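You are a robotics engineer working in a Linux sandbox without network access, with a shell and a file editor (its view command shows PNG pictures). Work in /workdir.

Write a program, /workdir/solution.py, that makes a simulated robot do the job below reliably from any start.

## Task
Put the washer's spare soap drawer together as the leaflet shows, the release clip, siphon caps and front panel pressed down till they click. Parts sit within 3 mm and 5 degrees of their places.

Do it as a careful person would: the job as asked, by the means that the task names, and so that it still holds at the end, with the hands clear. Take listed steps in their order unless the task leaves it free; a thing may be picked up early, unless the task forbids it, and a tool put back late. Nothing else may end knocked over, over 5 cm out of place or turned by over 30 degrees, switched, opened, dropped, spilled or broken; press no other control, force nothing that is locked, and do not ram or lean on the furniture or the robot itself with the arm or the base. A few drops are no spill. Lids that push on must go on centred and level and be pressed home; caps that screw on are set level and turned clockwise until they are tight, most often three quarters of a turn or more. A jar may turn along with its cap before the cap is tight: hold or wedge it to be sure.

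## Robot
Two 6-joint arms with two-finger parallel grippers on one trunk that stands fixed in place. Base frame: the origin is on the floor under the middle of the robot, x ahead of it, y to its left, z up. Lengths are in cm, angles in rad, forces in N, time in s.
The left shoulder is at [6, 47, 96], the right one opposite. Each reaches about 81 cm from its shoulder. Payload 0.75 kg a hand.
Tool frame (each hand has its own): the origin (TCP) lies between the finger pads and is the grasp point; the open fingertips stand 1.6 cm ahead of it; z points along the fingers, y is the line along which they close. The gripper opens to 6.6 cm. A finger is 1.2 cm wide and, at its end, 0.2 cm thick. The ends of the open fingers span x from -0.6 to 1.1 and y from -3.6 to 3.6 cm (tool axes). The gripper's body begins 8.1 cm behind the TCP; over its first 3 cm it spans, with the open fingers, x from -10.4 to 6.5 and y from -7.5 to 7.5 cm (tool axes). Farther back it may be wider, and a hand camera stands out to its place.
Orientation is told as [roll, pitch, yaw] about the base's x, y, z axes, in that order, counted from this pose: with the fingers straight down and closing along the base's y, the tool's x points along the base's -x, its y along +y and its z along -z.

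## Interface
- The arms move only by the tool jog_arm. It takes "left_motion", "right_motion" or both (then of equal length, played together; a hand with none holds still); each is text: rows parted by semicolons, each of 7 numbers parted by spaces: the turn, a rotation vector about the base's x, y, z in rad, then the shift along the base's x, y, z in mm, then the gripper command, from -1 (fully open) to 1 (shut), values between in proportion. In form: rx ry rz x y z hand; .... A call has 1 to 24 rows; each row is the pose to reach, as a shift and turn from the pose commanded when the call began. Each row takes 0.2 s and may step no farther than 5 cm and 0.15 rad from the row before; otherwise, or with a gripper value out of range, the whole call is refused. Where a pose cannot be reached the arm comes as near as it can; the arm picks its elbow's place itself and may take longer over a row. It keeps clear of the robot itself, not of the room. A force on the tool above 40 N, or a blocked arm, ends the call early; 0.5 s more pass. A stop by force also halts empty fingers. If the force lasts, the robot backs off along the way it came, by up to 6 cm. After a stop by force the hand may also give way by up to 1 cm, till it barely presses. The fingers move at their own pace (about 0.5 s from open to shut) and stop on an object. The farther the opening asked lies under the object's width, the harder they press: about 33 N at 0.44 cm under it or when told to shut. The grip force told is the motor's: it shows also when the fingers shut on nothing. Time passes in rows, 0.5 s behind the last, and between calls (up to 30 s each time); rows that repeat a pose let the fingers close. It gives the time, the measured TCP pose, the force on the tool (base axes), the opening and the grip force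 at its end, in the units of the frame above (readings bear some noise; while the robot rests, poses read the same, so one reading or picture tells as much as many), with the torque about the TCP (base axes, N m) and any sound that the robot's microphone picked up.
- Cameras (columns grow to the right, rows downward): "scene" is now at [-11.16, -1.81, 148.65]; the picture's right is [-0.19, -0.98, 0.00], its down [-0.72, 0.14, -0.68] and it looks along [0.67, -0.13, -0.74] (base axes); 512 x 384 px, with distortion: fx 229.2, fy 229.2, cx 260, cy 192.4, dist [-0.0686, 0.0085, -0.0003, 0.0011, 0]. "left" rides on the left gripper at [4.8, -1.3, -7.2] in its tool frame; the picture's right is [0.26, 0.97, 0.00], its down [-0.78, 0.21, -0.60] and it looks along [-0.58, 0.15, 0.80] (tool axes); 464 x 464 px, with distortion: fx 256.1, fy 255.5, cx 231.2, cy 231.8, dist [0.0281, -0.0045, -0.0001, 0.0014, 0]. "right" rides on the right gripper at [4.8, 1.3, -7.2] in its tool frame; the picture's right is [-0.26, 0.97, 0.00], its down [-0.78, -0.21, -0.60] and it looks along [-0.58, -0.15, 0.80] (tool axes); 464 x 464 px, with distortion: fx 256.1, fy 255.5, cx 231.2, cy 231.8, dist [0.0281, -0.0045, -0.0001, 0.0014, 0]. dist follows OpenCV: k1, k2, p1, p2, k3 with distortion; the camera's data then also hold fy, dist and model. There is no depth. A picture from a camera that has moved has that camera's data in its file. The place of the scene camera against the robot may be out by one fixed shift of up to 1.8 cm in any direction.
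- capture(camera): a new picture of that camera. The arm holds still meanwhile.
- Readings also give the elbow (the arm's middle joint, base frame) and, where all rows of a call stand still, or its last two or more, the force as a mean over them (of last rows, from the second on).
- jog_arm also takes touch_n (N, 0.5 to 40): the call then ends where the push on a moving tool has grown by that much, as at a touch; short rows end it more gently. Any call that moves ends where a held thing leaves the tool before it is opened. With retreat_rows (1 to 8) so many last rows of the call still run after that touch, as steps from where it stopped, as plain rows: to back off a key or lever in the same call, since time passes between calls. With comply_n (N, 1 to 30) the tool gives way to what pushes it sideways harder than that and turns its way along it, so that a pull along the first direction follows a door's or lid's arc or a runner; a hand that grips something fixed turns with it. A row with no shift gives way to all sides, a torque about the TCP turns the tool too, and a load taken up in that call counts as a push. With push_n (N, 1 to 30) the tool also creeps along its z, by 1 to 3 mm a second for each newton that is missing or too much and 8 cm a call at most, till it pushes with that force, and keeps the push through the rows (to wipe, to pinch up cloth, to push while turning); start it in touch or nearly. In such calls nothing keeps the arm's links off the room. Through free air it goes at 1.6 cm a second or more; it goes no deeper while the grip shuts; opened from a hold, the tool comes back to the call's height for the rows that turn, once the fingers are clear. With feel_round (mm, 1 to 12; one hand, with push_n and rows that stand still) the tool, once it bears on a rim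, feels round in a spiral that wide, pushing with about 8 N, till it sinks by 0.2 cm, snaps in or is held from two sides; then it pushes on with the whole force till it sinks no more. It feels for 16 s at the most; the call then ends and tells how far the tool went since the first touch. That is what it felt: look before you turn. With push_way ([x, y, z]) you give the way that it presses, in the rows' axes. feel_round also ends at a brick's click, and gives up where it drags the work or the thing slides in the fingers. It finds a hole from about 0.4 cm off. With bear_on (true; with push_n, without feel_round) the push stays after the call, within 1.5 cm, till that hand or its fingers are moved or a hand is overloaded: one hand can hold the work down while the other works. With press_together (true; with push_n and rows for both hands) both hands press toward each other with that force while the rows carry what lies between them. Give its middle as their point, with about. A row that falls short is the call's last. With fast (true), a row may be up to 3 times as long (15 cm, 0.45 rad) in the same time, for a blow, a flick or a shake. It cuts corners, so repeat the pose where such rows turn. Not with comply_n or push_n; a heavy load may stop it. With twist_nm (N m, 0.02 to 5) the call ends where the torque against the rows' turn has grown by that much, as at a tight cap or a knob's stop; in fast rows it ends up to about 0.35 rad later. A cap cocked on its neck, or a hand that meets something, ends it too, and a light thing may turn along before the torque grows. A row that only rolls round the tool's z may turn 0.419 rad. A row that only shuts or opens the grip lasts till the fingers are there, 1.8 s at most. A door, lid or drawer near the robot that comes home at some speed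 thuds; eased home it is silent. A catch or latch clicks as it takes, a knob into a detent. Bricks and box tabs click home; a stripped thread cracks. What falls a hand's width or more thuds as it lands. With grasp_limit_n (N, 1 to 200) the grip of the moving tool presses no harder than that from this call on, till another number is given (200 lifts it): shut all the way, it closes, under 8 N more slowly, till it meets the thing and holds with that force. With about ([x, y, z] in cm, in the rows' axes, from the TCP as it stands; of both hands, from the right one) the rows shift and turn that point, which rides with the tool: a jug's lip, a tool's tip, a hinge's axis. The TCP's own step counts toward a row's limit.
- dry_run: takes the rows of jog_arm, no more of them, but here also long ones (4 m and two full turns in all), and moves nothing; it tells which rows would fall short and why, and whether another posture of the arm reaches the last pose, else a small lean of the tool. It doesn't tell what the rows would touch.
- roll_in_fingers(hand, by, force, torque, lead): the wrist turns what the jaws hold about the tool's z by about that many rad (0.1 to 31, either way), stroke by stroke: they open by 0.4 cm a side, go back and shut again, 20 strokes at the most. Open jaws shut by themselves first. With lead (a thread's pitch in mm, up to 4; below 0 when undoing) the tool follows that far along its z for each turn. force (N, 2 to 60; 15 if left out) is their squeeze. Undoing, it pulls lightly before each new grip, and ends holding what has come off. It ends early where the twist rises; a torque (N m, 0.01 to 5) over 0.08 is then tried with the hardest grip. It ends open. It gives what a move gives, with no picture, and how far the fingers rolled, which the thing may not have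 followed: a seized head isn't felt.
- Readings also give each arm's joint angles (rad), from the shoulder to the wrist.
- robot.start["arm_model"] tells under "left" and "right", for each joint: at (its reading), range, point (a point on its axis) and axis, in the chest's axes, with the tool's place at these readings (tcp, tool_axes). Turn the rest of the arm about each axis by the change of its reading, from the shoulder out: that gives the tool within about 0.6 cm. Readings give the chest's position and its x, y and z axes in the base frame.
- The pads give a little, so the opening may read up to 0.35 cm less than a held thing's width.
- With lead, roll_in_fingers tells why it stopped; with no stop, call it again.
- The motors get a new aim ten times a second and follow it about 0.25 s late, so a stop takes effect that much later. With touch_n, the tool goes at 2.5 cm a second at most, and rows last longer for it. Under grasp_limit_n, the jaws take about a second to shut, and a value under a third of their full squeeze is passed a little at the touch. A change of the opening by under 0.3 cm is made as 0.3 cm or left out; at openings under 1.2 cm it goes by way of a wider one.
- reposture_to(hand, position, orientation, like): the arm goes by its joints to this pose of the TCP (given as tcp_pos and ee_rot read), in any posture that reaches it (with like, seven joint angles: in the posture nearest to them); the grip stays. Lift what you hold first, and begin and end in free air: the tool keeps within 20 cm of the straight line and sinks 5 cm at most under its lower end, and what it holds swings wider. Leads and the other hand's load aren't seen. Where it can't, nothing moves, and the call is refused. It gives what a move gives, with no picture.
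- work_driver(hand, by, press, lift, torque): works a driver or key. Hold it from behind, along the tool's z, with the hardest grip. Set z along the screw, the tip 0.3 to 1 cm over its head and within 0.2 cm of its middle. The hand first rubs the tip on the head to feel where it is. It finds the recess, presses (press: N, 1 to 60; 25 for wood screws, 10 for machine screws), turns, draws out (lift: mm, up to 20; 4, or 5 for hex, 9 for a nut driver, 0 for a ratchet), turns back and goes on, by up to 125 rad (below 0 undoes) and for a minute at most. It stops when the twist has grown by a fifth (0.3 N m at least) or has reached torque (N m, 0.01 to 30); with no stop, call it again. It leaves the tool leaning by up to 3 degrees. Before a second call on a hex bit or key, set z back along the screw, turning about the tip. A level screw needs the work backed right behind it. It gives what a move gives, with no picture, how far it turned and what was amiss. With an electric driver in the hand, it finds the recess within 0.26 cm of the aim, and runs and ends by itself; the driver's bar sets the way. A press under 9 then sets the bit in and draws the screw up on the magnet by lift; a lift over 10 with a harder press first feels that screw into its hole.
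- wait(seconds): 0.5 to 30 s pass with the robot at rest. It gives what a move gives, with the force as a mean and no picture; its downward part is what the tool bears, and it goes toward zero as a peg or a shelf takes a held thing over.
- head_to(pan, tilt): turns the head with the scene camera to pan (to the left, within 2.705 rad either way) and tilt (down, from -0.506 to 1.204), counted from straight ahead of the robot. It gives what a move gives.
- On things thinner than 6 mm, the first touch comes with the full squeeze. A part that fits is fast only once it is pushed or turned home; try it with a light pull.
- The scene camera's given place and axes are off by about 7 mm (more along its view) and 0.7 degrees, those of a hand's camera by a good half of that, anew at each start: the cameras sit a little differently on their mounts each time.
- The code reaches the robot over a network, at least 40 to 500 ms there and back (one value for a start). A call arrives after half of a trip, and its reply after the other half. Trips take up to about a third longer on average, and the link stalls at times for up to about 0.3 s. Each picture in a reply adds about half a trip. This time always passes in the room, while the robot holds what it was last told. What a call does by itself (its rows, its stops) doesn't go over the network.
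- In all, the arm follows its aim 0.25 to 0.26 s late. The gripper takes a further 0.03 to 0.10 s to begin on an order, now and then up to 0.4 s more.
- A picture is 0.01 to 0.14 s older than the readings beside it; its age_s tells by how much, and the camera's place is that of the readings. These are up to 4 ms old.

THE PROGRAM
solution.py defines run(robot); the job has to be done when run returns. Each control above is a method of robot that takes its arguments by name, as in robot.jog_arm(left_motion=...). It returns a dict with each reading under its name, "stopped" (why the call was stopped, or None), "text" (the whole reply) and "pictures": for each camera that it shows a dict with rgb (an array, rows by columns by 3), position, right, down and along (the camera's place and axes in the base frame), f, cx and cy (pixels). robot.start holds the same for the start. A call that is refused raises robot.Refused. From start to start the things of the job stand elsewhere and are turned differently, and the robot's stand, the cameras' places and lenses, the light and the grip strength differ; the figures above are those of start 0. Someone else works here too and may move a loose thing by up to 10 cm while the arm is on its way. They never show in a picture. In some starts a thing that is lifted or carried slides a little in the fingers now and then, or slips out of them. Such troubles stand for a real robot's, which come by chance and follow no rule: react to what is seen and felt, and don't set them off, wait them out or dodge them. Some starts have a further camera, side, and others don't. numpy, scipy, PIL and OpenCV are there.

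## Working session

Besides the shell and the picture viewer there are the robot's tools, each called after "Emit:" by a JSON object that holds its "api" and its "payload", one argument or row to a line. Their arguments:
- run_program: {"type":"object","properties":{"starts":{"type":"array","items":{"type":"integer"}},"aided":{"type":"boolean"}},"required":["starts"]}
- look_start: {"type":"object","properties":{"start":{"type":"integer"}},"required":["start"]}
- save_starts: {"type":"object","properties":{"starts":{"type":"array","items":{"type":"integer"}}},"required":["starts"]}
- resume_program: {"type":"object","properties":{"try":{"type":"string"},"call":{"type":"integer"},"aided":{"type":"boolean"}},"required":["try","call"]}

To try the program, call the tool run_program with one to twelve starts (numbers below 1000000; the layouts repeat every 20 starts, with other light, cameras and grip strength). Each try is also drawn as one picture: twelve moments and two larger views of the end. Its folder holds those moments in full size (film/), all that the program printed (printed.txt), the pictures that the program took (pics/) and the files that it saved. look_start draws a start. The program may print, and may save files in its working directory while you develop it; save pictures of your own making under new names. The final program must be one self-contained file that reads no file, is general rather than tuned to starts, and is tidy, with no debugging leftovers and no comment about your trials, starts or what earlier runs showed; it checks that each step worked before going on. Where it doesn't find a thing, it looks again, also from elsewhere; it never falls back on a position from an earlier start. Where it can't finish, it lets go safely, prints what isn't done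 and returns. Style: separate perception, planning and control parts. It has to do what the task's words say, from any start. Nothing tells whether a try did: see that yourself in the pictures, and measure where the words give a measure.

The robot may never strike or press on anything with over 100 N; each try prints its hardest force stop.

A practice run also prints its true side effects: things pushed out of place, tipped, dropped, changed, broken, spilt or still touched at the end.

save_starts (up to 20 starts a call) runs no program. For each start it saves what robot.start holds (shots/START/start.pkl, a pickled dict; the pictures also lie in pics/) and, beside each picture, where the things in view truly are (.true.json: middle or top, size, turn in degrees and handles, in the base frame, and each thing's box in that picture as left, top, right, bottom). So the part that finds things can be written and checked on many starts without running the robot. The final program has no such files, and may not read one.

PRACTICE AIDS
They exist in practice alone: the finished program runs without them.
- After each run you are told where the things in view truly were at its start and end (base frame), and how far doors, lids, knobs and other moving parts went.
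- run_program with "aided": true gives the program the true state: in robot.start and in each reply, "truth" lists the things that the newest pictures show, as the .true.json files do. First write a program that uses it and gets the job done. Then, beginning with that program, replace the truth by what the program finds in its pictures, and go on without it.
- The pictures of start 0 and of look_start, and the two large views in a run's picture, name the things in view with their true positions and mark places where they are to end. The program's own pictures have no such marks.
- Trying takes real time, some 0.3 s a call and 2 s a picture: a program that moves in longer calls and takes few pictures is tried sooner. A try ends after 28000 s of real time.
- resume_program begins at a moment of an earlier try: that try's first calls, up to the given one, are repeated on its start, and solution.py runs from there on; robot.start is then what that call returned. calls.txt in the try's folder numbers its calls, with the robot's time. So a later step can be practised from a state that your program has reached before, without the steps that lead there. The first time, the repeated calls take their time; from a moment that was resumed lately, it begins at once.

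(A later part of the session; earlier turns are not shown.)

```bash
cd /workdir && cat src/j_control.py src/h_eyes.py
```

```text
# ======================================================================================
# Control: one arm with soft, sticky joints
# ======================================================================================

SAG = np.array([0, 22, 6, 0, 1, 0]) * 1e-3           # where joints come to rest beyond their aim,
DRAG = np.array([2, 15, 6, 4, 3, 3]) * 1e-3          # and how far they trail it
STIFFNESS = np.array([150, 280, 260, 40, 115, 20])   # N m per rad
JOINT_ENDS = np.array([3.04, 1.21, 3.09, 3.04, 2.19, 3.04])
BACK_OFF = np.array([12, -45, -25, 30, 40, 25]) * 1e-3


class Stopped(Exception):
    """A move ended early, or was refused."""


class Link:
    """The robot, its latest reply, and the clicks it has heard."""

    def __init__(self, robot):
        self.robot, self.reply, self.clicks = robot, robot.start, 0

    def call(self, name, **arguments):
        try:
            reply = getattr(self.robot, name)(**arguments)
        except self.robot.Refused as refusal:
            raise Stopped(str(refusal)) from None
        self.clicks += any(sound in str(reply.get("heard")) for sound in ("snap", "click"))
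        if "left_tcp_pos" in reply:
            self.reply = reply
        return reply


class Gauge:
    """Judges a pose of the tool by how far points that ride on it miss their places.
    play: the miss that is allowed along each of the axes."""

    def __init__(self, points, play, axes=np.eye(3)):
        self.points, self.scale = np.reshape(points, (-1, 3)), axes / play

    def misfit(self, pose, goal):
        return np.linalg.norm(carry(pose - goal, self.points) @ self.scale, axis=1).max()


class Arm:
    def __init__(self, link, side, model):
        self.link, self.side, self.model = link, side, model
        self.aim = self.angles
        self.adrift = True                  # whether the aim is only roughly known
        self.ways = np.ones(6)              # the way each joint last moved
        self.asked_opening = WIDEST

    @property
    def angles(self):
        return joint_angles(self.side, read_pose(self.side, self.link.reply))

    @property
    def pose(self):
        return self.model.tool(self.angles)

    @property
    def opening(self):
        return self.link.reply[self.side + "_width"]

    @property
    def force(self):
        return np.array(self.link.reply[self.side + "_ft_force"])

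    def reach(self, pose):
        angles = self.model.angles(pose)
        if not np.isfinite(angles).all():
            raise Stopped("a pose lies out of the arm's reach")
        return angles

    def play(self, aims):
        """Sends joint aims, one for each row or more where the step is long."""
        grip = np.clip(1 - 2 * self.asked_opening / WIDEST, -1, 1)
        steps = [self.aim]
        for aim in aims:
            length, angle = gap(tool_pose(self.side, steps[-1]), tool_pose(self.side, aim))
            steps += list(np.linspace(steps[-1], aim, 2 + int(max(length / 4, angle / 0.135)))[1:])
        for first in range(1, len(steps), 24):
            origin = tool_pose(self.side, self.aim)
            poses = [tool_pose(self.side, aim) for aim in steps[first:first + 24]]
            rows = [(*turn_of(pose @ inverse(origin)), *(10 * (pose - origin)[:3, 3]), grip) for pose in poses]
            motion = "; ".join(" ".join(f"{value:.5f}" for value in row) for row in rows)
            reply = self.link.call("jog_arm", **{self.side + "_motion": motion})
            self.aim = steps[first + len(rows) - 1]
            self.adrift |= "out of reach" in reply["text"]
            if reply["stopped"]:
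                self.aim, self.adrift = self.angles, True
                raise Stopped(reply["stopped"])

    def follow(self, path, pace=2.5):
        """Goes along joint angles at up to `pace` cm a row, easing in and out, with the aim
        set off so that sag and friction cancel."""
        path = np.array(path)
        poses = [tool_pose(self.side, angles) for angles in path]
        lengths = [np.hypot(*(np.array(gap(a, b)) * (1, 20))) + 1e-6 for a, b in zip(poses, poses[1:])]
        marks = np.r_[0, np.cumsum(lengths)]
        speeds = np.minimum(1, np.arange(1, int(marks[-1] / pace) + 3) / 3)
        speeds = np.r_[np.minimum(speeds, speeds[::-1]), 0.1]
        places = np.cumsum(speeds) / speeds.sum() * marks[-1]
        rows = np.column_stack([np.interp(places, marks, joint) for joint in path.T])
        aims, turned_at = [], path[0]
        for angles in rows:
            moved = angles - turned_at
            self.ways = np.where(np.abs(moved) > 0.003, np.sign(moved), self.ways)
            turned_at = np.where(moved * self.ways > 0, angles, turned_at)
            aims.append(angles - SAG + DRAG * self.ways)
        self.play(aims)

    def slide(self, pose, pace=1.2):
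        """Goes in a straight line, as far as the arm reaches."""
        start = self.pose
        path = self.model.angles(np.array([between(start, pose, share) for share in np.linspace(0, 1, 9)]))
        path = list(itertools.takewhile(lambda angles: np.all(np.abs(angles - path[0]) < 1.5), path))
        self.follow(path + path[-1:], pace)

    def anchor(self, angles):
        """Makes the aim known again, by a move to angles that are close by."""
        aim = angles - SAG
        pose = tool_pose(self.side, aim)
        orientation = Rotation.from_matrix(pose[:3, :3] @ FINGERS_DOWN).as_euler("xyz")
        like = np.insert(aim * mirror(self.side), 2, 0)
        with contextlib.suppress(Stopped):
            self.link.call("reposture_to", hand=self.side, position=pose[:3, 3].tolist(),
                           orientation=orientation.tolist(), like=like.tolist())
            self.aim, self.adrift = aim, False

    def settle(self, pose, gauge):
        """Brings the tool to a pose, as closely as the gauge asks. Small steps stick, so each
        try backs all joints off and eases them in again."""
        goal = self.reach(pose)
        moves = jacobian(self.model.frames(goal), carry(pose, gauge.points.mean(axis=0)))[3:5]
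        signs = np.array([(a, 1, b, c, d, 1) for a, b, c, d in itertools.product(BOTH, repeat=4) if b > 0 or a > 0])
        back_off = min(signs * BACK_OFF, key=lambda off: np.linalg.norm(moves @ (off * (1, 0.35, 1, 1, 1, 1))) + 10 * off[2])
        self.ways = -np.sign(back_off)
        aim = goal - SAG + DRAG * self.ways * (1, 1, 0.3, 0.7, 0.5, 0.5)
        for attempt in range(14):
            self.play([aim + share * back_off for share in (0.6, 1, 1, 0.5, 0.2, 0.07, 0, 0)])
            if gauge.misfit(self.pose, pose) < 1 + 0.1 * max(0, attempt - 5):
                break
            aim = aim - (self.angles - goal) * max(0.2, 1 / (attempt + 1.4))
        TRACE("   settle", attempt + 1, round(gauge.misfit(self.pose, pose), 1))

    def shift(self, by):
        """Moves the aim by a short way, keeping what it is set off by."""
        step = self.reach(shifted(self.pose, by)) - self.angles
        self.play([self.aim + 0.6 * step, self.aim + step])

    def lower(self, pose, point):
        """Sinks straight to a pose in short steps, steering a point that rides on the tool.
        Ends early where the tool is held up. Returns the miss."""
        target, lag = carry(pose, point), 0.0
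        for _ in range(30):
            miss = carry(self.pose, point) - target
            if miss[2] < 0.08 or lag > 0.55:
                break
            step = np.clip(miss[2], 0.12, 0.5)
            aside = 0.4 * miss[:2] * (np.linalg.norm(miss[:2]) > 0.06)
            self.shift((*-aside, -step))
            lag = max(0, lag + step - miss[2] + (carry(self.pose, point) - target)[2])
            TRACE("   ", carry(self.pose, point) - target, round(lag, 2), self.force)
        return miss

    def rise(self, height):
        self.slide(shifted(self.pose, height * Z))

    def press(self, point, forces):
        """Presses straight down at a point that rides on the tool, with each force in turn till
        something clicks, and eases off. The joints are aimed past where they stand by as much
        as they give under that force. Returns whether a click was heard."""
        frames = self.model.frames(self.angles)
        give = -jacobian(frames, carry(frames[-1], point))[5] / 100 / STIFFNESS
        rest, clicks = self.angles - SAG + DRAG * (0, 1, 0, 0, 0, 0), self.link.clicks
        with contextlib.suppress(Stopped):
            for force in forces:
                aim = np.minimum(rest + force * give, JOINT_ENDS)
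                self.play([(self.aim + aim) / 2, aim, aim])
                TRACE("  press", force, carry(self.pose, point) - carry(frames[-1] @ self.model.wrist, point), self.force, aim[1].round(3))
                if self.link.clicks > clicks:
                    break
        self.relax()
        return self.link.clicks > clicks

    def relax(self):
        """Aims at where the arm stands, so that it bears on nothing."""
        aim = self.angles - SAG + DRAG * (0, 0.3, 0, 0, 0, 0)
        self.play([(self.aim + aim) / 2, aim])

    def set_opening(self, opening):
        self.asked_opening = opening
        self.play([self.aim])


# ======================================================================================
# Perception: what stands where, kept up to date from the hands' cameras
# ======================================================================================

class Thing:
    """A part of the kit: its pose (None while it is not found), where it was last seen,
    the views that show it at that pose, and its seat once it is in it."""

    def __init__(self, name, kind):
        self.name, self.kind = name, kind
        self.pose = self.last_seen = self.seat = None
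        self.views, self.clicked = [], False

    @property
    def middle(self):
        return carry(self.pose, self.kind.shape.middle)

    def lose(self):
        if self.pose is not None:
            self.last_seen = self.middle
        self.pose, self.seat, self.views, self.clicked = None, None, [], False


class Eyes:
    def __init__(self, link, arms, world):
        self.link, self.arms, self.world = link, arms, world
        start = link.robot.start
        self.offsets = {side: start["pictures"][side]["position"] - (read_pose(side, start) @ GIVEN_MOUNT[side])[:3, 3]
                        for side in SIDES}
        self.palettes, self.sightings, self.body_moves = {}, [], 0

    def look(self, arm):
        view = View(self.link.call("capture", camera=arm.side)["pictures"][arm.side])
        view.side, view.opening = arm.side, arm.opening
        view.angles = joint_angles(arm.side, shifted(view.pose, -self.offsets[arm.side]) @ inverse(GIVEN_MOUNT[arm.side]))
        self.update(view)
        return view

    def update(self, view):
        """Brings a view in line with what is known of its camera."""
        model = self.arms[view.side].model
        view.pose, view.tool = model.camera(view.angles), model.tool(view.angles)
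        view.blocked = finger_mask(view, model.mount, view.opening)
        if view.side in self.palettes:
            view.labels = classify(view, self.palettes[view.side])

    def level(self, pose):
        return turn(Z * heading(pose[:3, 0]), (*pose[:2, 3], self.world.table))

    def sight_body(self, view):
        world, known = self.world, self.world.body.pose
        guesses = body_guesses(view, world.table) + ([] if known is None else [known])
        return fit_body(view, guesses, world.riders, world.solids(world.drawer))

    def note_body(self, view):
        """Seeks the empty body anywhere in a view, and notes the sighting for the calibration."""
        body, fit = self.world.body, self.sight_body(view)
        if fit.share > 0.6 and fit.count > 250:
            self.body_moves += body.pose is not None and gap(body.pose, fit.pose)[0] > 4
            self.sightings.append((view.side, view.angles, inverse(view.pose) @ fit.pose, self.body_moves))
            body.pose = self.level(fit.pose)

    def find_body(self, view):
        """Seeks the body, with what sits in it, anywhere in a view."""
        before, fit = self.world.body.pose, self.sight_body(view)
        if fit.count > 150:
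            self.world.move_body(self.level(fit.pose))
            if not self.track_body(view, 250):
                self.world.move_body(before)

    def calibrate(self, views):
        """Learns the cameras' mounts, the arms' errors, the table's height and the colours."""
        for arm in self.arms.values():
            mount = find_mount([view for view in views if view.side == arm.side][:5], GIVEN_MOUNT[arm.side])
            arm.model = ArmModel(arm.side, mount)
        models, self.world.table, places = calibrate(self.models, self.sightings, self.world.table)
        self.world.body.pose, self.world.body_in_doubt = places[self.body_moves], False
        for side, arm in self.arms.items():
            arm.model = models[side]
            own = [view for view in views if view.side == side]
            for view in own:
                self.update(view)
            self.palettes[side] = measure_palette(own, self.world.body.pose)
            for view in own:
                self.update(view)

    @property
    def models(self):
        return {side: arm.model for side, arm in self.arms.items()}

    def find_parts(self, views, remap=False):
        """Seeks the missing parts: the coloured ones first, as the pale ones are harder to tell."""
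        world, volume = self.world, None
        missing = [part for part in world.parts if part.pose is None]
        for part in sorted(missing, key=lambda part: (part.kind.colour == "pale", part.kind is CAP)):
            known = [thing for thing in world.things if thing.pose is not None]
            if volume is None or part.kind.colour == "pale":
                volume = colour_volume(views, world.table, known)
                if remap:
                    world.ground = Ground(volume, world.table, known)
            fit = find_part(part.kind, views, volume, world.ground, world.solids())
            if fit:
                part.pose, part.views = fit.pose, best_views(views, part.kind, fit.pose, world.solids(), 4)

    def confirm(self, part, view):
        """Whether a close view shows a loose part about where it was; refines its pose."""
        others = self.world.solids([part])
        fit = fit_on_table([view], part.kind, part.pose, others, (14, 8, 4, 2))
        if fit.share < 0.35 or part.kind.gap(fit.pose, part.pose)[0] > 1.2:
            return False
        earlier = part.views[-3:] if part.kind.gap(fit.pose, part.pose)[0] < 0.3 else []
        if earlier:
            fit = fit_look_alikes(earlier + [view], part.kind, fit.pose, others, 0.05)
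        part.pose, part.views = fit.pose, earlier + [view]
        return True

    def track_body(self, view, least=80):
        """Refines the body's pose from a view, or casts doubt on it; a view with fewer than
        `least` of its edge points in sight changes nothing. Returns whether the pose is trusted."""
        world, leeway = self.world, np.array([0.004, 0.004, 0.04, 0.5, 0.5, 0.08])
        fits = [fit_shape([view], BODY.shape, self.level(world.body.pose), leeway, None, world.solids(world.drawer),
                          reaches, world.riders) for reaches in ((4, 2, 2), (14, 8, 4, 2, 2))]
        fit = max(fits, key=lambda fit: fit.count)
        before = world.body.pose
        if fit.shown >= least:
            world.body_in_doubt = fit.weakest_share() < 0.42
            if not world.body_in_doubt:
                world.move_body(fit.pose)
                world.move_body(fit_shape([view], BODY.shape, fit.pose, np.minimum(leeway, 0.03), None,
                                          world.solids([world.body]), (2, 2)).pose)
        TRACE("  body", round(fit.weakest_share(), 2), fit.shown, (fit.pose - before)[:3, 3], (world.body.pose - fit.pose)[:3, 3])
        view.body = world.body.pose
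        return not world.body_in_doubt

    def review(self, view, spare=None):
        """Gives up the poses of things that a view ought to show well, and does not."""
        world = self.world
        for thing in [world.body] + world.loose:
            others = world.solids([thing])
            shown = len(seen_edges(view, thing.kind.shape, thing.pose, others)[0])
            if thing is spare or shown < 0.25 * len(thing.kind.shape.points) or np.linalg.norm(thing.middle - view.pose[:3, 3]) > 26:
                continue
            if thing is world.body:
                self.track_body(view)
            elif fit_on_table([view], thing.kind, thing.pose, others, (8, 4, 2)).share < 0.22:
                TRACE("review lost", thing.name)
                thing.lose()

    def track_held(self, part, view, held, on_table=False):
        """The pose in the tool's frame of a part that was last held at `held`, or None."""
        others = self.world.solids([part])
        if on_table:
            fits = [fit_on_table([view], part.kind, view.tool @ held, others, reaches) for reaches in ((4, 2, 2), (14, 8, 4, 2))]
        else:
            about = view.tool @ frame(PINCH)
            fits = [fit_shape([view], part.kind.shape, view.tool @ held, leeway, about, others, reaches)
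                    for leeway, reaches in (([0.02, 0.02, 0.02, 0.05, 0.04, 0.05], (3, 2, 2)),
                                            ([0.03, 0.2, 0.03, 0.5, 0.06, 0.5], (16, 10, 6, 3, 2)))]
        fit = fits[0] if fits[0].count > 0.85 * fits[1].count else fits[1]
        TRACE("  held", round(fit.share, 2), round(fit.count), (inverse(view.tool @ held) @ fit.pose)[:3, 3], turn_of(inverse(view.tool @ held) @ fit.pose) * 57.3)
        return inverse(view.tool) @ fit.pose if fit.share > 0.3 else None

    def seating(self, part, views):
        """A part's pose in the frame of its seat, or None if it is not seen there."""
        home, body = self.world.home(part.seat), self.world.body.pose
        for view in views:
            view.pose, view.body = body @ inverse(view.body) @ view.pose, body
        leeway = [0.03, 0.03, 0.03, 0.12, 0.12, 0.2]
        fits = [fit_shape(views, part.kind.shape, shifted(home, lift * Z), leeway, others=self.world.solids([part]),
                          reaches=(4, 3, 2)) for lift in np.arange(0, part.seat.guided + 0.3, 0.3)]
        fit = max(fits, key=evidence)
        TRACE("  fits", np.array([((fit.pose - home)[2, 3], fit.share, fit.count) for fit in (fits[0], fit)]).ravel())
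        if evidence(fits[0]) > 0.9 * evidence(fit):
            fit = fits[0]
        return inverse(home) @ fit.pose if fit.share > 0.35 else None
```

```bash
cd /workdir && cat src/g_find.py src/c_parts.py; cat /tmp/t10.py
```

```text
# ======================================================================================
# Perception: searching for the body
# ======================================================================================

AREA = np.array([(16.0, 72.0), (-46.0, 56.0)])      # the part of the table that is searched


def area_grid(cell, height):
    x, y = np.meshgrid(*(np.arange(low, high, cell) + cell / 2 for low, high in AREA), indexing="ij")
    return np.dstack([x, y, np.full_like(x, height)])


def from_above(view, image, grid, mode=cv2.INTER_LINEAR):
    """An image of the view laid out on a grid of points, and which of them the view shows."""
    near = carry(inverse(view.pose), grid.reshape(-1, 3))
    pixels = view.pixels(near)
    shown = view.shows(pixels) & (near[:, 2] > 1)
    return view.sample(image, pixels.reshape(*grid.shape[:2], 2), mode), shown.reshape(grid.shape[:2])


def edge_directions(view, height, cell):
    """The edges in a level plane, as vectors at twice the angle of their normals."""
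    fine = area_grid(cell / 4, height)
    picture, shown = from_above(view, np.log(cv2.GaussianBlur(view.rgb.mean(axis=2), (0, 0), 0.7) + 12), fine)
    slope = (cv2.Scharr(picture, -1, 0, 1) + 1j * cv2.Scharr(picture, -1, 1, 0)) / 32
    field = slope ** 2 / (np.abs(slope) ** 2 + 0.04 ** 2) * shown
    field = cv2.GaussianBlur(np.dstack([field.real, field.imag]).astype(np.float32), (0, 0), 2.5)
    return field[2::4, 2::4]


def peaks(scores, apart, count):
    """Indices of the highest scores that lie more than `apart` cells from each other."""
    scores, found = scores.copy(), []
    for _ in range(count):
        found.append(np.unravel_index(np.argmax(scores), scores.shape))
        scores[tuple(slice(max(0, at - apart), at + apart + 1) for at in found[-1])] = -np.inf
    return found


def body_guesses(view, table, count=5):
    """Poses at which the tops of the body's walls would lie on edges of the picture."""
    cell, half, yaws = 0.4, 36, np.radians(range(0, 360, 4))
    points, tangents = BODY.shape.points, BODY.shape.tangents
    scores = 0
    for height in (3.58, 4.8):
        field = edge_directions(view, table + height, cell)
        tops = np.abs(points[:, 2] - height) < 0.03
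        layers = []
        for yaw in yaws:
            cells = np.round(carry(turn(Z * yaw), points[tops])[:, :2] / cell).astype(int) + half
            angles = 2 * (heading(tangents[tops].T) + yaw + QUARTER)
            pattern = np.zeros((2 * half + 1, 2 * half + 1, 2), np.float32)
            np.add.at(pattern, tuple(cells.T), np.c_[np.cos(angles), np.sin(angles)])
            layers.append(sum(cv2.filter2D(field[..., k], -1, pattern[..., k], borderType=cv2.BORDER_CONSTANT) for k in (0, 1)))
        scores = scores + np.array(layers)
    grid = area_grid(cell, table)
    return [turn(Z * yaws[yaw], grid[row, column]) for yaw, row, column in peaks(scores, 3, count)]


def fit_body(view, guesses, riders, others):
    """The best fit of the body, free in all six ways, from any of the guesses."""
    def fit_from(pose, reaches):
        return fit_shape([view], BODY.shape, pose, [0.06] * 3 + [1.5] * 3, None, others, reaches, riders)

    best = max((fit_from(guess, (12, 8, 4, 2)) for guess in guesses), key=lambda fit: fit.count * fit.share)
    return fit_from(best.pose, (4, 2, 2))


# ======================================================================================
# Perception: searching for the parts, by colour first and then by edges
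# ======================================================================================

COLOURS = ("table", "pale", "orange", "red", "blue", "green", "yellow")
HUES = unit(np.array([(0.5, -0.55), (0.85, 0), (-0.4, 0.55), (-0.6, -0.6), (0.15, -0.9)]))
PALE = np.array([-0.04, 0.02])
VOXEL, LAYERS, BORDER = 0.4, 22, 30


def chroma(view):
    """Each pixel's red and blue against its green, whatever the brightness."""
    logs = np.log(cv2.GaussianBlur(view.rgb, (0, 0), 1) + 6)
    return logs[..., ::2] - logs[..., 1:2]


def outline_mask(view, shape, pose, grow=0):
    near = carry(inverse(view.pose) @ pose, shape.points[::2])
    mask = np.zeros((view.height, view.width), np.uint8)
    if (near[:, 2] > 1).any():
        cv2.fillConvexPoly(mask, cv2.convexHull(np.round(view.pixels(near[near[:, 2] > 1])).astype(np.int32)), 1)
    return cv2.dilate(mask, np.ones((2 * grow + 1,) * 2, np.uint8)) > 0


def measure_palette(views, body):
    """How one camera shows the white of the body, and the bare table round it."""
    white, table = [], []
    surround = Shape([(-16, 16, -16, 16, -0.1, 0)], step=2)
    for view in views:
        on_body, colours = outline_mask(view, BODY.shape, body), chroma(view)
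        white.append(colours[on_body & ~view.blocked])
        table.append(colours[outline_mask(view, surround, body) & ~on_body & ~view.blocked])
    return [np.median(np.concatenate(pile), axis=0) for pile in (white, table)]


def classify(view, palette):
    """The number in COLOURS of each pixel; past the last where glare leaves no colour."""
    white, table = palette
    colours = chroma(view) - white
    level = cv2.GaussianBlur(view.rgb.mean(axis=2), (0, 0), 1)
    towards = table - white - PALE
    unfaded = colours / np.interp(level, (130, 235), (1, 0.3))[..., None]
    bare = (unfaded - PALE) @ towards > towards @ towards / 2
    labels = np.where(np.linalg.norm(colours, axis=2) > 0.38, 2 + np.argmax(colours @ HUES.T, axis=2), ~bare)
    return np.where((level > 238) & ~bare, len(COLOURS), labels).astype(np.uint8)


def colour_volume(views, table, known):
    """For each colour and each voxel above the table, the share of the views in which it has
    that colour. What the known things account for is left out."""
    floor = area_grid(VOXEL, table)
    grid = np.concatenate([floor + layer * VOXEL * Z for layer in range(LAYERS)])
    votes = np.zeros((len(COLOURS) + 1, *grid.shape[:2]), np.float32)
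    for view in views:
        labels = view.labels.copy()
        for thing in known:
            own = (view.labels == COLOURS.index(thing.kind.colour)) | (view.labels < 2)
            labels[outline_mask(view, thing.kind.shape, thing.pose, 1) & own] = len(COLOURS)
        labels, shown = from_above(view, labels, grid, cv2.INTER_NEAREST)
        votes += (labels == np.arange(len(votes))[:, None, None]) & shown
    return (votes[:-1] / (votes[:-1].sum(axis=0) + 0.4)).reshape(len(COLOURS), LAYERS, *floor.shape[:2])


class Ground:
    """The table's top, the foot of the leaflet behind the kit, and the clutter: coloured things
    other than the known ones, which are taken to be no taller than the body."""

    def __init__(self, volume, table, known):
        self.grid, self.tallest = area_grid(VOXEL, table), table + BODY.shape.span[2, 1]
        covered = np.min([footprint_distance(thing.kind.shape, thing.pose, self.grid[..., :2]) for thing in known], axis=0) < 1.2
        bare = ndimage.binary_opening(volume[0, 0] > 0.3, np.ones((4, 4))) | covered
        farthest = np.max(np.where(bare, self.grid[..., 0], 0), axis=0)
        self.leaflet = np.percentile(farthest[np.abs(self.grid[0, :, 1] - known[0].middle[1]) < 15], 20)
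        top = np.zeros(bare.shape, np.uint8)
        cv2.fillConvexPoly(top, cv2.convexHull(cv2.findNonZero(bare.astype(np.uint8))), 1)
        self.top = (top > 0) & (self.grid[..., 0] < self.leaflet)
        patches, _ = ndimage.label(ndimage.binary_opening(self.top & ~bare, np.ones((4, 4))))
        vivid = ndimage.binary_opening(volume[2:, 0].sum(axis=0) > 0.5, np.ones((3, 3)))
        self.clutter = ndimage.binary_dilation(np.isin(patches, patches[vivid & (patches > 0)]))
        self.to_clutter = VOXEL * ndimage.distance_transform_edt(np.pad(~self.clutter, 1))[1:-1, 1:-1]
        self.to_edge = VOXEL * ndimage.distance_transform_edt(np.pad(self.top, 1))[1:-1, 1:-1]

    def _cells(self, points):
        cells = np.round((points[..., :2] - self.grid[0, 0, :2]) / VOXEL).astype(int)
        return tuple(np.moveaxis(np.clip(cells, 0, np.array(self.top.shape) - 1), -1, 0))

    def clearance(self, points):
        return np.hypot(self.to_clutter[self._cells(points)], np.maximum(points[:, 2] - self.tallest, 0)).min()

    def room(self, points):
        cells = self._cells(points)
        return np.minimum(self.to_clutter[cells], self.to_edge[cells])


def colour_guesses(kind, volume, ground, count):
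    """Resting poses at which the part is filled with its colour and has others round it."""
    shape, (rows, columns) = kind.shape, ground.top.shape
    own = volume[COLOURS.index(kind.colour)]
    own, others = (np.pad(part, ((0, 0), (BORDER, BORDER), (BORDER, BORDER))) for part in (own, volume.sum(axis=0) - own))
    inside = np.clip(shape.points, shape.span[:, 0] + 0.25, shape.span[:, 1] - 0.25)
    around = box_skin(shape.span + (-0.8, 0.8), 1.0)

    def mean_at(shares, points):
        cells = np.round(points[points[:, 2] > 0] / VOXEL).astype(int) + (BORDER, BORDER, 0)
        cells = cells[np.linspace(0, len(cells) - 1, 70).astype(int)]
        return sum(shares[min(z, LAYERS - 1), x:x + rows, y:y + columns] for x, y, z in cells) / len(cells)

    found = []
    for rest in kind.rests:
        yaws = np.radians(range(0, 360, 5 if np.ptp(shape.span) > 15 else 12))
        poses = [turn(Z * yaw) @ rest for yaw in (yaws[:1] if kind.stands_round(rest) else yaws)]
        scores = np.array([mean_at(own, carry(pose, inside)) * mean_at(others, carry(pose, around)) for pose in poses])
        scores *= ground.top & ~(ground.clutter & (kind.colour == "pale"))
        found += [(scores[at], shifted(poses[at[0]], ground.grid[at[1:]])) for at in peaks(scores, 4, count)]
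    return sorted(found, key=lambda guess: -guess[0])[:count]


def evidence(fit):
    """Edge points that were found, less a fine for those that were not; upright is likelier."""
    return fit.count * (1 - 0.25 / max(fit.share, 0.01) + 0.15 * fit.pose[2, 2])


def fit_on_table(views, kind, pose, others, reaches=(6, 3, 2)):
    about = frame(carry(pose, kind.shape.middle))
    return fit_shape(views, kind.shape, pose, [0.003, 0.003, 0.15, 0.5, 0.5, 0.03], about, others, reaches)


def best_views(views, kind, pose, others, count):
    """The views that show most of a part."""
    def shown(view):
        points = seen_edges(view, kind.shape, pose, others)[0]
        return len(points) / np.linalg.norm(view.pose[:3, 3] - pose[:3, 3])
    return sorted(views, key=shown)[-count:]


def fit_look_alikes(views, kind, pose, others, margin=0.0):
    """The best fit among the poses in which the part takes up about the same room. Another
    than the given one has to be better by the margin."""
    first = fit_on_table(views, kind, pose, others)
    fits = [fit_on_table(views, kind, alike, others, (3, 2)) for alike in kind.look_alikes(first.pose)]
    return max([first] + fits, key=lambda fit: evidence(fit) + margin * first.count * (fit is first))


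def find_part(kind, views, volume, ground, others):
    """The best fit of a part anywhere on the table, or None."""
    guesses = colour_guesses(kind, volume, ground, 14)
    tries = [(score, fit_on_table(best_views(views, kind, pose, others, 4), kind, pose, others))
             for score, pose in guesses if score > max(0.15, 0.5 * guesses[0][0])]
    if not tries:
        return None
    pose = max(tries, key=lambda entry: entry[0] + 2 * entry[1].share)[1].pose
    fit = fit_look_alikes(best_views(views, kind, pose, others, 6), kind, pose, others)
    return fit if fit.share > 0.38 else None


# ======================================================================================
# The kit. Each part's frame stands on its underside; x is to the drawer's right, y to its rear
# ======================================================================================

QUARTER = np.pi / 2
BOTH = (-1, 1)


class Kind:
    """A sort of part.
    twins: how many even turns about z leave it the same;
    rests: the turns that lay it on each face it can rest on, upright first;
    pinches: where the fingers may take it, as (point, closing axis, width, cost);
    presses: where it may be pressed home from above;
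    core: what it rests on, if not its whole shape;
    telling: the side from which its edges tell most, if there is one."""

    def __init__(self, colour, shape, twins, rests, pinches, presses=(), clicks=False, core=None, telling=0 * X):
        self.colour, self.shape, self.pinches, self.clicks = colour, shape, pinches, clicks
        self.presses, self.core, self.telling = np.array(presses, float), (core or shape).points, telling
        self.twins = np.array([turn(Z * 2 * np.pi * k / twins) for k in range(twins)])
        self.rests = [self.laid(turn(rest)) for rest in rests]
        self.skin = box_skin(shape.span, 0.8)
        self.ends = np.outer(BOTH, 0.6 * max(np.diag(shape.span[:, 1])[:2], key=sum))

    def laid(self, pose):
        """The part turned like this, resting on z = 0 with its middle above the origin."""
        x, y, _ = carry(pose, self.shape.middle)
        return shifted(pose, (-x, -y, -carry(pose, self.core)[:, 2].min()))

    def rested(self, pose, table):
        """The pose in which the part comes to rest when it is let go just above the table."""
        ups = [twin[:3, :3] @ rest[2, :3] for rest in self.rests for twin in self.twins]
        up = pose[:3, :3] @ max(ups, key=lambda up: up @ pose[2, :3])
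        level = turn(unit(np.cross(up, Z)) * np.arccos(min(1, up[2]))) @ pose
        return shifted(self.laid(level), (*carry(pose, self.shape.middle)[:2], table))

    def stands_round(self, pose):
        """Whether turning the part on the spot makes no difference."""
        return len(self.twins) > 2 and abs(pose[2, 2]) > 0.9

    def look_alikes(self, pose):
        """The other resting poses in which the part takes up about the same room."""
        about = turn(Z * heading(max(pose[:3, :2].T, key=lambda axis: -abs(axis[2]))))
        about[:3, 3] = (*carry(pose, self.shape.middle)[:2], carry(pose, self.core)[:, 2].min())
        size = np.ptp(carry(inverse(about) @ pose, self.shape.points), axis=0)
        found = [pose]
        for rest, quarters in itertools.product(self.rests, range(4)):
            laid = turn(Z * quarters * QUARTER) @ rest
            if np.abs(np.ptp(carry(laid, self.shape.points), axis=0) - size).max() < 0.7 and not any(
                    self.gap(about @ laid, other)[1] < 0.5 for other in found):
                found.append(about @ laid)
        return found[1:]

    def gap(self, a, b):
        """How far the part's middle is shifted and the part is turned between two poses."""
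        angle = min(gap(a @ twin, b)[1] for twin in self.twins)
        if len(self.twins) > 2:
            angle = np.arccos(np.clip(a[:3, 2] @ b[:3, 2], -1, 1))
        return np.linalg.norm(carry(a - b, self.shape.middle)), angle


def rectangle(x, y, z):
    corners = [(x, y, z), (-x, y, z), (-x, -y, z), (x, -y, z)]
    return list(zip(corners, corners[1:] + corners[:1]))


def make_body():
    lanes = ((-8.5, -8.2), (-1.2, -0.9), (3.5, 3.8), (8.2, 8.5))
    boxes = [(-8.5, 8.5, -9.65, -9.35, 0, 4.8), (-8.5, 8.5, -9.35, 10.35, 0, 0.4), (-8.2, -1.2, 10.05, 10.35, 0, 1.22),
             (-0.9, 3.5, -0.23, 0.07, 0, 3.6), (3.8, 8.2, -2.63, -2.33, 0, 3.6),
             (0.1, 2.5, 4.75, 7.95, 0, 2.6), (0.91, 1.69, 5.45, 7.25, 2.6, 3.4)]
    boxes += [(*lane, -9.35, 10.35, 0, 3.58) for lane in lanes]
    boxes += [(x, x + 0.4, y, y + 0.3, 0, 3.5) for x in (-8.2, -1.6) for y in (2.2, 4.2)]
    boxes += [(x, x + 4.4, y, y + 0.42, 0, 1.0) for x, y in ((-0.9, -8.45), (3.8, -8.45), (-0.9, -1.24), (3.8, -3.64))]
    for x in (-5.5, 5.5):
        boxes += [(x - 0.62, x + 0.62, -10.35, -10.05, 0, 4.05), (x - 0.42, x + 0.42, -10.35, -10.17, 4.05, 4.7),
                  (x - 0.18, x + 0.18, -10.05, -9.65, 0, 4.1)]
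    marks = [((x, -5.65, 0.4), (x, -4.05, 0.4)) for x in (-5.245, -4.9, -4.56, -4.215)]
    shape = Shape(boxes, rings=[(1.3, -2.43, 0.48, 0.4), (6.0, -4.83, 0.48, 0.4)], lines=marks, pale_tops=True)
    pinches = [((np.mean(lane), y, 2.7), X, 0.3, 0.1 * np.hypot(np.mean(lane), y))
               for lane in lanes for y in (-6.5, -3.5, 0.8, 8.5)]
    pinches += [((x, -9.5, 4.0), Y, 0.3, 1.0) for x in (-3, 1.3)]
    return Kind("pale", shape, 1, [0 * X], pinches)


def make_gate():
    boxes = [(-3.13, 3.13, -0.15, 0.15, 0, 4.15), (-1.57, 1.57, -0.69, 0.69, 4.2, 5.5)]
    boxes += [(side * 3.13, side * 3.45, -0.79, 0.79, 0, 4.15) for side in BOTH]
    pinches = [((0, 0, 4.85), Y, 1.4, 0), ((0, 0, 4.85), X, 3.2, 0.2)]
    return Kind("orange", Shape(boxes, step=0.15), 2, [0 * X, QUARTER * X, QUARTER * Y, np.pi * X], pinches, [(0, 0, 5.6)])


def make_clip():
    pinches = [((0, 0, 1.4), X, 2.4, 0), ((0, 0, 1.4), Y, 3.2, 0.2), ((0, 0, 1.9), X, 2.4, 0.7), ((0, 0, 1.9), Y, 3.2, 0.9),
               ((0, 0, 1.1), Z, 2.2, 0.5)]
    ribs = [((-0.8, y + side * 0.08, 2.22), (0.8, y + side * 0.08, 2.22)) for y in (-0.9, -0.3, 0.3, 0.9) for side in BOTH]
    socket, seam = rectangle(0.45, 0.95, 0), rectangle(1.18, 1.58, 1.03)
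    shape = Shape([(-1.18, 1.18, -1.58, 1.58, 0, 2.2)], lines=ribs + socket + seam, step=0.1)
    return Kind("red", shape, 2, [0 * X, QUARTER * X, QUARTER * Y, np.pi * X], pinches, [(0, 0, 2.2)], clicks=True)


def make_insert(colour, half, tube):
    boxes = [(-2.15, 2.15, -half, half, 0, 0.3)]
    boxes += [(side * 1.84, side * 2.15, -half, half, 0, 3.8) for side in BOTH]
    boxes += [(-1.84, 1.84, side * (half - 0.31), side * half, 0, 3.8) for side in BOTH]
    shape = Shape(boxes, [(0, tube, 0.42, 0.1, 3.2)], [(0, tube, 0.2, 3.2)], step=0.15)
    pinches = [((0, y, 3.1), X, 4.3, 0.1 * abs(y)) for y in (0, 2 - half, half - 2)]
    pinches += [((0, side * (half - 0.15), 3.0), Y, 0.3, 0.8) for side in BOTH]
    pinches += [((0, 0, 1.9), X, 4.3, 0.5)] + [((side * 1.5, 0, 1.9), Z, 3.8, 1.0) for side in BOTH]
    rests = [0 * X, np.pi * X] + [side * QUARTER * axis for side in BOTH for axis in (X, Y)]
    presses = [(0, side * (half - 0.15), 3.8) for side in BOTH] + [(side * 2.0, 0, 3.8) for side in BOTH]
    return Kind(colour, shape, 1, rests, pinches, presses)


def make_cap():
    tube, collar = (0, 0, 0.91, 0, 4.8), (0, 0, 1.15, 2.04, 2.2)
    shape = Shape(rods=[tube, collar], rings=[(0, 0, 0.58, 0)], step=0.12)
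    pinches = [((0, 0, 3.9), X, 1.8, 0), ((0, 0, 3.1), X, 1.8, 0.3)]
    return Kind("pale", shape, 24, [0 * X, QUARTER * X, np.pi * X], pinches, [(0, 0, 4.8)],
                clicks=True, core=Shape(rods=[tube]))


def make_panel():
    boxes = [(-9.45, 9.45, -0.87, 0.5, 0, 7.15), (-5.5, 5.5, -1.2, -0.87, 1.6, 3.2)]
    for x, side in itertools.product((-5.5, 5.5), BOTH):
        boxes += [(x + side * 0.23, x + side * 0.97, 0.93, 1.2, 0, 4.55), (x + side * 0.69, x + side * 0.97, 0.5, 0.93, 0, 4.55)]
    pinches = [((x, -0.19, 6.2), Y, 1.4, 0.15 * abs(x)) for x in (0, -3, 3)]
    pinches += [((x, 1.32, 3.3), X, 1.95, 1.0) for x in (-5.5, 5.5)]
    return Kind("pale", Shape(boxes), 1, [0 * X, np.radians(95) * X], pinches,
                [(x, -0.19, 7.15) for x in (0, -5.5, 5.5)], clicks=True, telling=Y)


BODY, GATE, CLIP, CAP, PANEL = make_body(), make_gate(), make_clip(), make_cap(), make_panel()
SOFTENER, BLEACH = make_insert("blue", 4.5, 2.35), make_insert("green", 3.3, 1.16)


class Seat:
    """A part's place in the body. guided: how far above it the part first meets its guides;
    aside and play: where the middle of their mouth lies, and by how much it may be missed."""

    def __init__(self, name, kind, place, guided, aside=0 * X, play=(0.07, 0.07, 0.3)):
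        self.name, self.kind, self.pose = name, kind, frame(place)
        self.guided, self.aside, self.play = guided, aside, play


# The leaflet's steps, in its order.
SEATS = [Seat("detergent gate", GATE, (-4.7, 3.35, 0.4), 3.2),
         Seat("release clip", CLIP, (1.3, 6.35, 2.6), 0.9),
         Seat("softener insert", SOFTENER, (1.3, -4.8, 1.0), 3.8),
         Seat("bleach insert", BLEACH, (6.0, -6.0, 1.0), 3.8),
         Seat("softener's siphon cap", CAP, (1.3, -2.45, 1.6), 2.6),
         Seat("bleach's siphon cap", CAP, (6.0, -4.84, 1.6), 2.6),
         Seat("front panel", PANEL, (0, -10.9, 0), 4.8, aside=-0.08 * Y, play=(0.15, 0.055, 0.3))]
import sys;sys.path.insert(0,'/workdir/tools')
from rp import *
def patch(ns):
    def mr(s,part):raise End('room')
    ns['Job'].make_room=mr
ns=replay(sys.argv[1],patch);globals().update({k:v for k,v in ns.items() if not k.startswith('__')})
w=job.world;M=job.eyes.models;p=frames['advance']['part'];seat=frames['advance']['seat']
print(p.name,p.middle,p.pose[:3,:3],'leaflet',w.ground.leaflet,w.table,[(t.name[:6],t.middle) for t in w.things if t.pose is not None])
T=Transfer(w,M,p,seat);n0=np.flatnonzero(T.node==0);print('entries',len(T.node),'at start',len(n0),'at seat',(T.node==1).sum())
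for e in list(n0)+list(np.flatnonzero(T.node==1)):
    c=T.cost[e];T._check(e);h=T.checked[e]
    if np.isfinite(T.cost[e]) or T.node[e]==0:print(T.node[e],h.side[0],h.grasp.width,round(57.3*tilt(h.tool)),M[h.side].angles(h.tool),round(c,1),round(T.cost[e],1))
print(Transfer(w,M,p,seat).plan()[1],Transfer(w,M,p).plan()[1])
g=w.ground;im=np.dstack([g.top*120+g.clutter*120,g.top*120,g.top*120]).astype(np.uint8)[::-1,::-1]
cv2.imwrite('/workdir/v/%s.png'%sys.argv[2],cv2.resize(im,None,fx=3,fy=3,interpolation=0))
pickle.dump([(t.pose,SEATS.index(t.seat) if t.seat else None) for t in w.things],open('/tmp/w%s.pkl'%sys.argv[2],'wb'))
```

```bash
cd /workdir && sed -i "s/if not k.startswith('__')})/if not k.startswith('__') and k!='print'})/" /tmp/t10.py && export OMP_NUM_THREADS=1 && (timeout 560 python3 /tmp/t10.py 019_start48 b > /tmp/o_b.txt 2>&1 & timeout 560 python3 /tmp/t10.py 019_start55 c > /tmp/o_c.txt 2>&1; wait; cat /tmp/o_b.txt /tmp/o_c.txt | cut -c1-400)
```

```text
replay: End('room')
release clip [ 60.38 -15.72  74.76] [[-0.79 -0.62  0.  ]
 [ 0.62 -0.79 -0.  ]
 [ 0.    0.    1.  ]] leaflet 71.7999999999998 73.69722404000206 [('drawer', array([45.85,  7.53, 76.08])), ('deterg', array([49.98, 11.56, 76.85])), ('releas', array([ 60.38, -15.72,  74.76])), ('soften', array([54.68, 20.27, 75.6 ])), ('bleach', array([ 45.19, -18.95,  75.64])), ('siphon', array([ 58.21, -20.66,  76.06])), ('siphon', array([ 55.3 , -14.41,  76.05])), ('front ', array([ 33.65, -1
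entries 11169 at start 18 at seat 45
0 r 2.4 40 [0.41 0.88 1.38 0.97 0.39 1.89] 0.7 inf
0 r 2.4 30 [0.44 0.92 1.22 0.47 0.57 2.39] 0.3 inf
0 r 2.4 20 [0.47 0.99 1.   0.24 0.83 2.62] 0.2 inf
0 r 2.4 10 [0.49 1.14 0.66 0.12 1.18 2.74] 1.1 inf
0 r 2.4 40 [0.41 0.87 1.38 0.96 0.39 1.91] 1.0 inf
0 r 2.4 30 [0.44 0.91 1.23 0.46 0.57 2.4 ] 0.5 inf
0 r 2.4 20 [0.47 0.98 1.   0.24 0.84 2.63] 0.4 inf
0 r 2.4 10 [0.49 1.14 0.66 0.12 1.19 2.74] 1.2 inf
0 r 2.4 20 [ 0.47  1.01  0.95  0.23  0.86 -0.5 ] 0.1 inf
0 r 2.4 30 [ 0.44  0.93  1.19  0.45  0.59 -0.72] 0.2 inf
0 r 2.4 40 [ 0.42  0.89  1.36  0.92  0.4  -1.2 ] 0.7 inf
0 r 2.4 50 [ 0.39  0.89  1.47  1.67  0.38 -1.95] 1.2 inf
0 r 2.4 10 [ 0.49  1.19  0.55  0.11  1.24 -0.39] 2.9 inf
0 r 2.4 20 [ 0.47  1.    0.95  0.23  0.87 -0.5 ] 0.4 inf
0 r 2.4 30 [ 0.44  0.92  1.19  0.44  0.59 -0.72] 0.5 inf
0 r 2.4 40 [ 0.42  0.88  1.36  0.91  0.4  -1.18] 1.0 inf
0 r 2.4 50 [ 0.39  0.87  1.48  1.65  0.38 -1.92] 1.5 inf
0 r 2.4 60 [ 0.37  0.91  1.55  2.15  0.54 -2.43] 1.9 inf
1 l 2.4 20 [-0.77  0.96  0.95  0.18  1.   -0.67] 0.3 0.3
1 l 2.4 30 [-0.81  0.88  1.17  0.41  0.77 -0.9 ] 0.6 0.6
1 l 2.4 40 [-0.85  0.85  1.32  0.79  0.62 -1.27] 1.2 1.2
1 l 3.2 30 [-0.54  1.03  0.88 -0.62  1.12 -1.66] 1.3 1.3
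1 l 3.2 20 [-0.6   1.08  0.73 -0.41  1.24 -1.84] 2.2 2.2
1 l 2.4 20 [-0.77  0.96  0.95  0.18  1.01 -0.67] 1.0 1.0
1 l 2.4 30 [-0.81  0.87  1.17  0.41  0.78 -0.89] 1.3 1.3
1 l 2.4 40 [-0.85  0.84  1.32  0.78  0.63 -1.26] 1.9 1.9
1 l 2.4 50 [-0.88  0.83  1.43  1.26  0.6  -1.74] 2.7 2.9
1 l 3.2 40 [-0.49  1.01  0.98 -0.86  1.08 -1.46] 2.4 2.9
1 l 3.2 30 [-0.54  1.02  0.88 -0.62  1.13 -1.67] 1.9 1.9
1 l 3.2 20 [-0.6   1.07  0.73 -0.41  1.25 -1.85] 2.6 2.6
1 l 2.4 30 [-0.81  0.87  1.2   0.43  0.75  2.22] 0.6 0.6
1 l 2.4 20 [-0.78  0.94  1.    0.18  0.97  2.46] 0.3 0.3
1 l 2.4 10 [-0.74  1.08  0.7   0.03  1.27  2.59] 1.9 1.9
1 l 3.2 20 [-0.61  1.09  0.7  -0.41  1.25  1.28] 2.7 2.7
1 l 3.2 30 [-0.55  1.03  0.87 -0.62  1.13  1.46] 1.3 1.3
1 l 3.2 40 [-0.5   1.02  0.97 -0.85  1.07  1.67] 1.7 1.7
1 l 2.4 40 [-0.85  0.83  1.35  0.81  0.62  1.84] 1.9 2.2
1 l 2.4 30 [-0.81  0.86  1.2   0.42  0.76  2.23] 1.3 1.3
1 l 2.4 20 [-0.78  0.93  1.    0.18  0.98  2.46] 1.0 1.0
1 l 2.4 10 [-0.74  1.07  0.69  0.03  1.28  2.59] 2.3 2.3
1 l 3.2 20 [-0.61  1.08  0.7  -0.4   1.26  1.28] 3.0 3.0
1 l 3.2 30 [-0.55  1.02  0.87 -0.62  1.14  1.46] 1.9 1.9
1 l 3.2 40 [-0.5   1.01  0.98 -0.85  1.08  1.66] 2.4 2.4
1 l 3.2 50 [-0.46  1.02  1.04 -1.09  1.08  1.87] 3.1 3.8
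1 r 3.2 50 [ 0.7   1.08  0.95  1.03  0.62 -1.36] 3.5 3.5
1 r 3.2 60 [ 0.67  1.08  1.06  1.49  0.6  -1.81] 4.6 4.6
1 r 3.2 50 [ 0.7   1.07  0.95  1.02  0.62 -1.35] 3.8 3.8
1 r 3.2 60 [ 0.67  1.07  1.06  1.48  0.61 -1.8 ] 4.8 4.8
1 r 3.2 50 [0.69 1.07 0.98 1.06 0.61 1.74] 3.4 3.4
1 r 3.2 50 [0.69 1.06 0.98 1.05 0.61 1.75] 3.7 3.7
1 r 3.2 40 [0.72 1.1  0.8  0.65 0.75 2.15] 5.1 5.1
inf inf
replay: End('room')
release clip [61.    4.57 74.82] [[-0.89 -0.46  0.  ]
 [ 0.46 -0.89 -0.  ]
 [ 0.   -0.    1.  ]] leaflet 66.19999999999983 73.7672604185254 [('drawer', array([50.78, 17.62, 76.18])), ('deterg', array([54.11, 22.34, 76.94])), ('releas', array([61.  ,  4.57, 74.82])), ('soften', array([27.28, 21.47, 75.68])), ('bleach', array([40.19, -4.83, 75.72])), ('siphon', array([54.06,  2.33, 74.66])), ('siphon', array([48.75,  3.76, 76.16])), ('front ', array([35.01, 12.3 , 74.95]))
entries 13630 at start 6 at seat 44
0 l 3.2 40 [-0.73  1.1   0.91  0.39  0.5  -0.44] 0.7 inf
0 l 3.2 40 [-0.73  1.09  0.91  0.39  0.51 -0.44] 1.0 inf
0 l 3.2 50 [-0.74  1.04  1.11  0.99  0.25 -1.04] 1.6 inf
0 l 3.2 60 [-0.75  1.05  1.22  2.25  0.29 -2.31] 2.4 inf
0 l 3.2 40 [-0.73  1.09  0.95  0.41  0.47  2.67] 0.8 inf
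0 l 3.2 40 [-0.73  1.08  0.95  0.41  0.48  2.68] 1.0 inf
1 l 2.4 10 [-0.6   0.99  0.89  0.17  1.15 -0.6 ] 0.2 0.2
1 l 2.4 20 [-0.64  0.88  1.14  0.33  0.89 -0.74] 0.3 0.3
1 l 2.4 30 [-0.67  0.81  1.32  0.6   0.68 -1.  ] 0.7 0.7
1 l 2.4 40 [-0.71  0.79  1.46  1.02  0.55 -1.43] 1.3 1.3
1 l 3.2 30 [-0.4   0.94  1.07 -0.52  1.03 -1.64] 0.9 0.9
1 l 3.2 20 [-0.45  0.97  0.96 -0.29  1.11 -1.84] 0.6 0.6
1 l 3.2 10 [-0.51  1.03  0.8  -0.1   1.26 -1.99] 0.8 0.8
1 l 2.4 10 [-0.6   0.98  0.88  0.17  1.16 -0.6 ] 0.9 0.9
1 l 2.4 20 [-0.64  0.87  1.13  0.33  0.9  -0.74] 1.0 1.0
1 l 2.4 30 [-0.67  0.8   1.32  0.59  0.68 -0.99] 1.4 1.4
1 l 2.4 40 [-0.71  0.78  1.46  1.01  0.56 -1.41] 2.0 2.0
1 l 2.4 50 [-0.75  0.78  1.56  1.51  0.57 -1.92] 2.9 3.1
1 l 3.2 40 [-0.35  0.94  1.15 -0.75  1.   -1.43] 2.1 2.1
1 l 3.2 30 [-0.4   0.93  1.07 -0.51  1.03 -1.65] 1.6 1.6
1 l 3.2 20 [-0.45  0.96  0.96 -0.29  1.12 -1.84] 1.2 1.2
1 l 3.2 10 [-0.51  1.02  0.8  -0.1   1.27 -2.  ] 1.4 1.4
1 l 2.4 30 [-0.68  0.81  1.35  0.62  0.66  2.11] 0.7 0.7
1 l 2.4 20 [-0.64  0.86  1.17  0.34  0.86  2.38] 0.3 0.3
1 l 2.4 10 [-0.6   0.96  0.94  0.18  1.12  2.53] 0.2 0.2
1 l 3.2 10 [-0.52  1.05  0.77 -0.09  1.27  1.13] 1.0 1.0
1 l 3.2 20 [-0.46  0.98  0.94 -0.28  1.12  1.28] 0.6 0.6
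1 l 3.2 30 [-0.41  0.94  1.06 -0.51  1.03  1.48] 0.9 0.9
1 l 3.2 40 [-0.36  0.94  1.14 -0.75  1.    1.7 ] 1.4 1.4
1 l 2.4 40 [-0.72  0.78  1.48  1.04  0.55  1.69] 2.0 2.3
1 l 2.4 30 [-0.68  0.8   1.35  0.61  0.67  2.12] 1.4 1.4
1 l 2.4 20 [-0.64  0.85  1.17  0.34  0.87  2.38] 1.0 1.0
1 l 2.4 10 [-0.6   0.95  0.94  0.18  1.13  2.53] 0.8 0.8
1 l 3.2 10 [-0.52  1.04  0.76 -0.09  1.28  1.13] 1.6 1.6
1 l 3.2 20 [-0.46  0.97  0.94 -0.28  1.13  1.28] 1.3 1.3
1 l 3.2 30 [-0.41  0.93  1.06 -0.5   1.04  1.47] 1.6 1.6
1 l 3.2 40 [-0.36  0.93  1.14 -0.74  1.01  1.69] 2.1 2.1
1 l 3.2 50 [-0.31  0.96  1.19 -0.98  1.03  1.9 ] 2.8 3.5
inf inf
```

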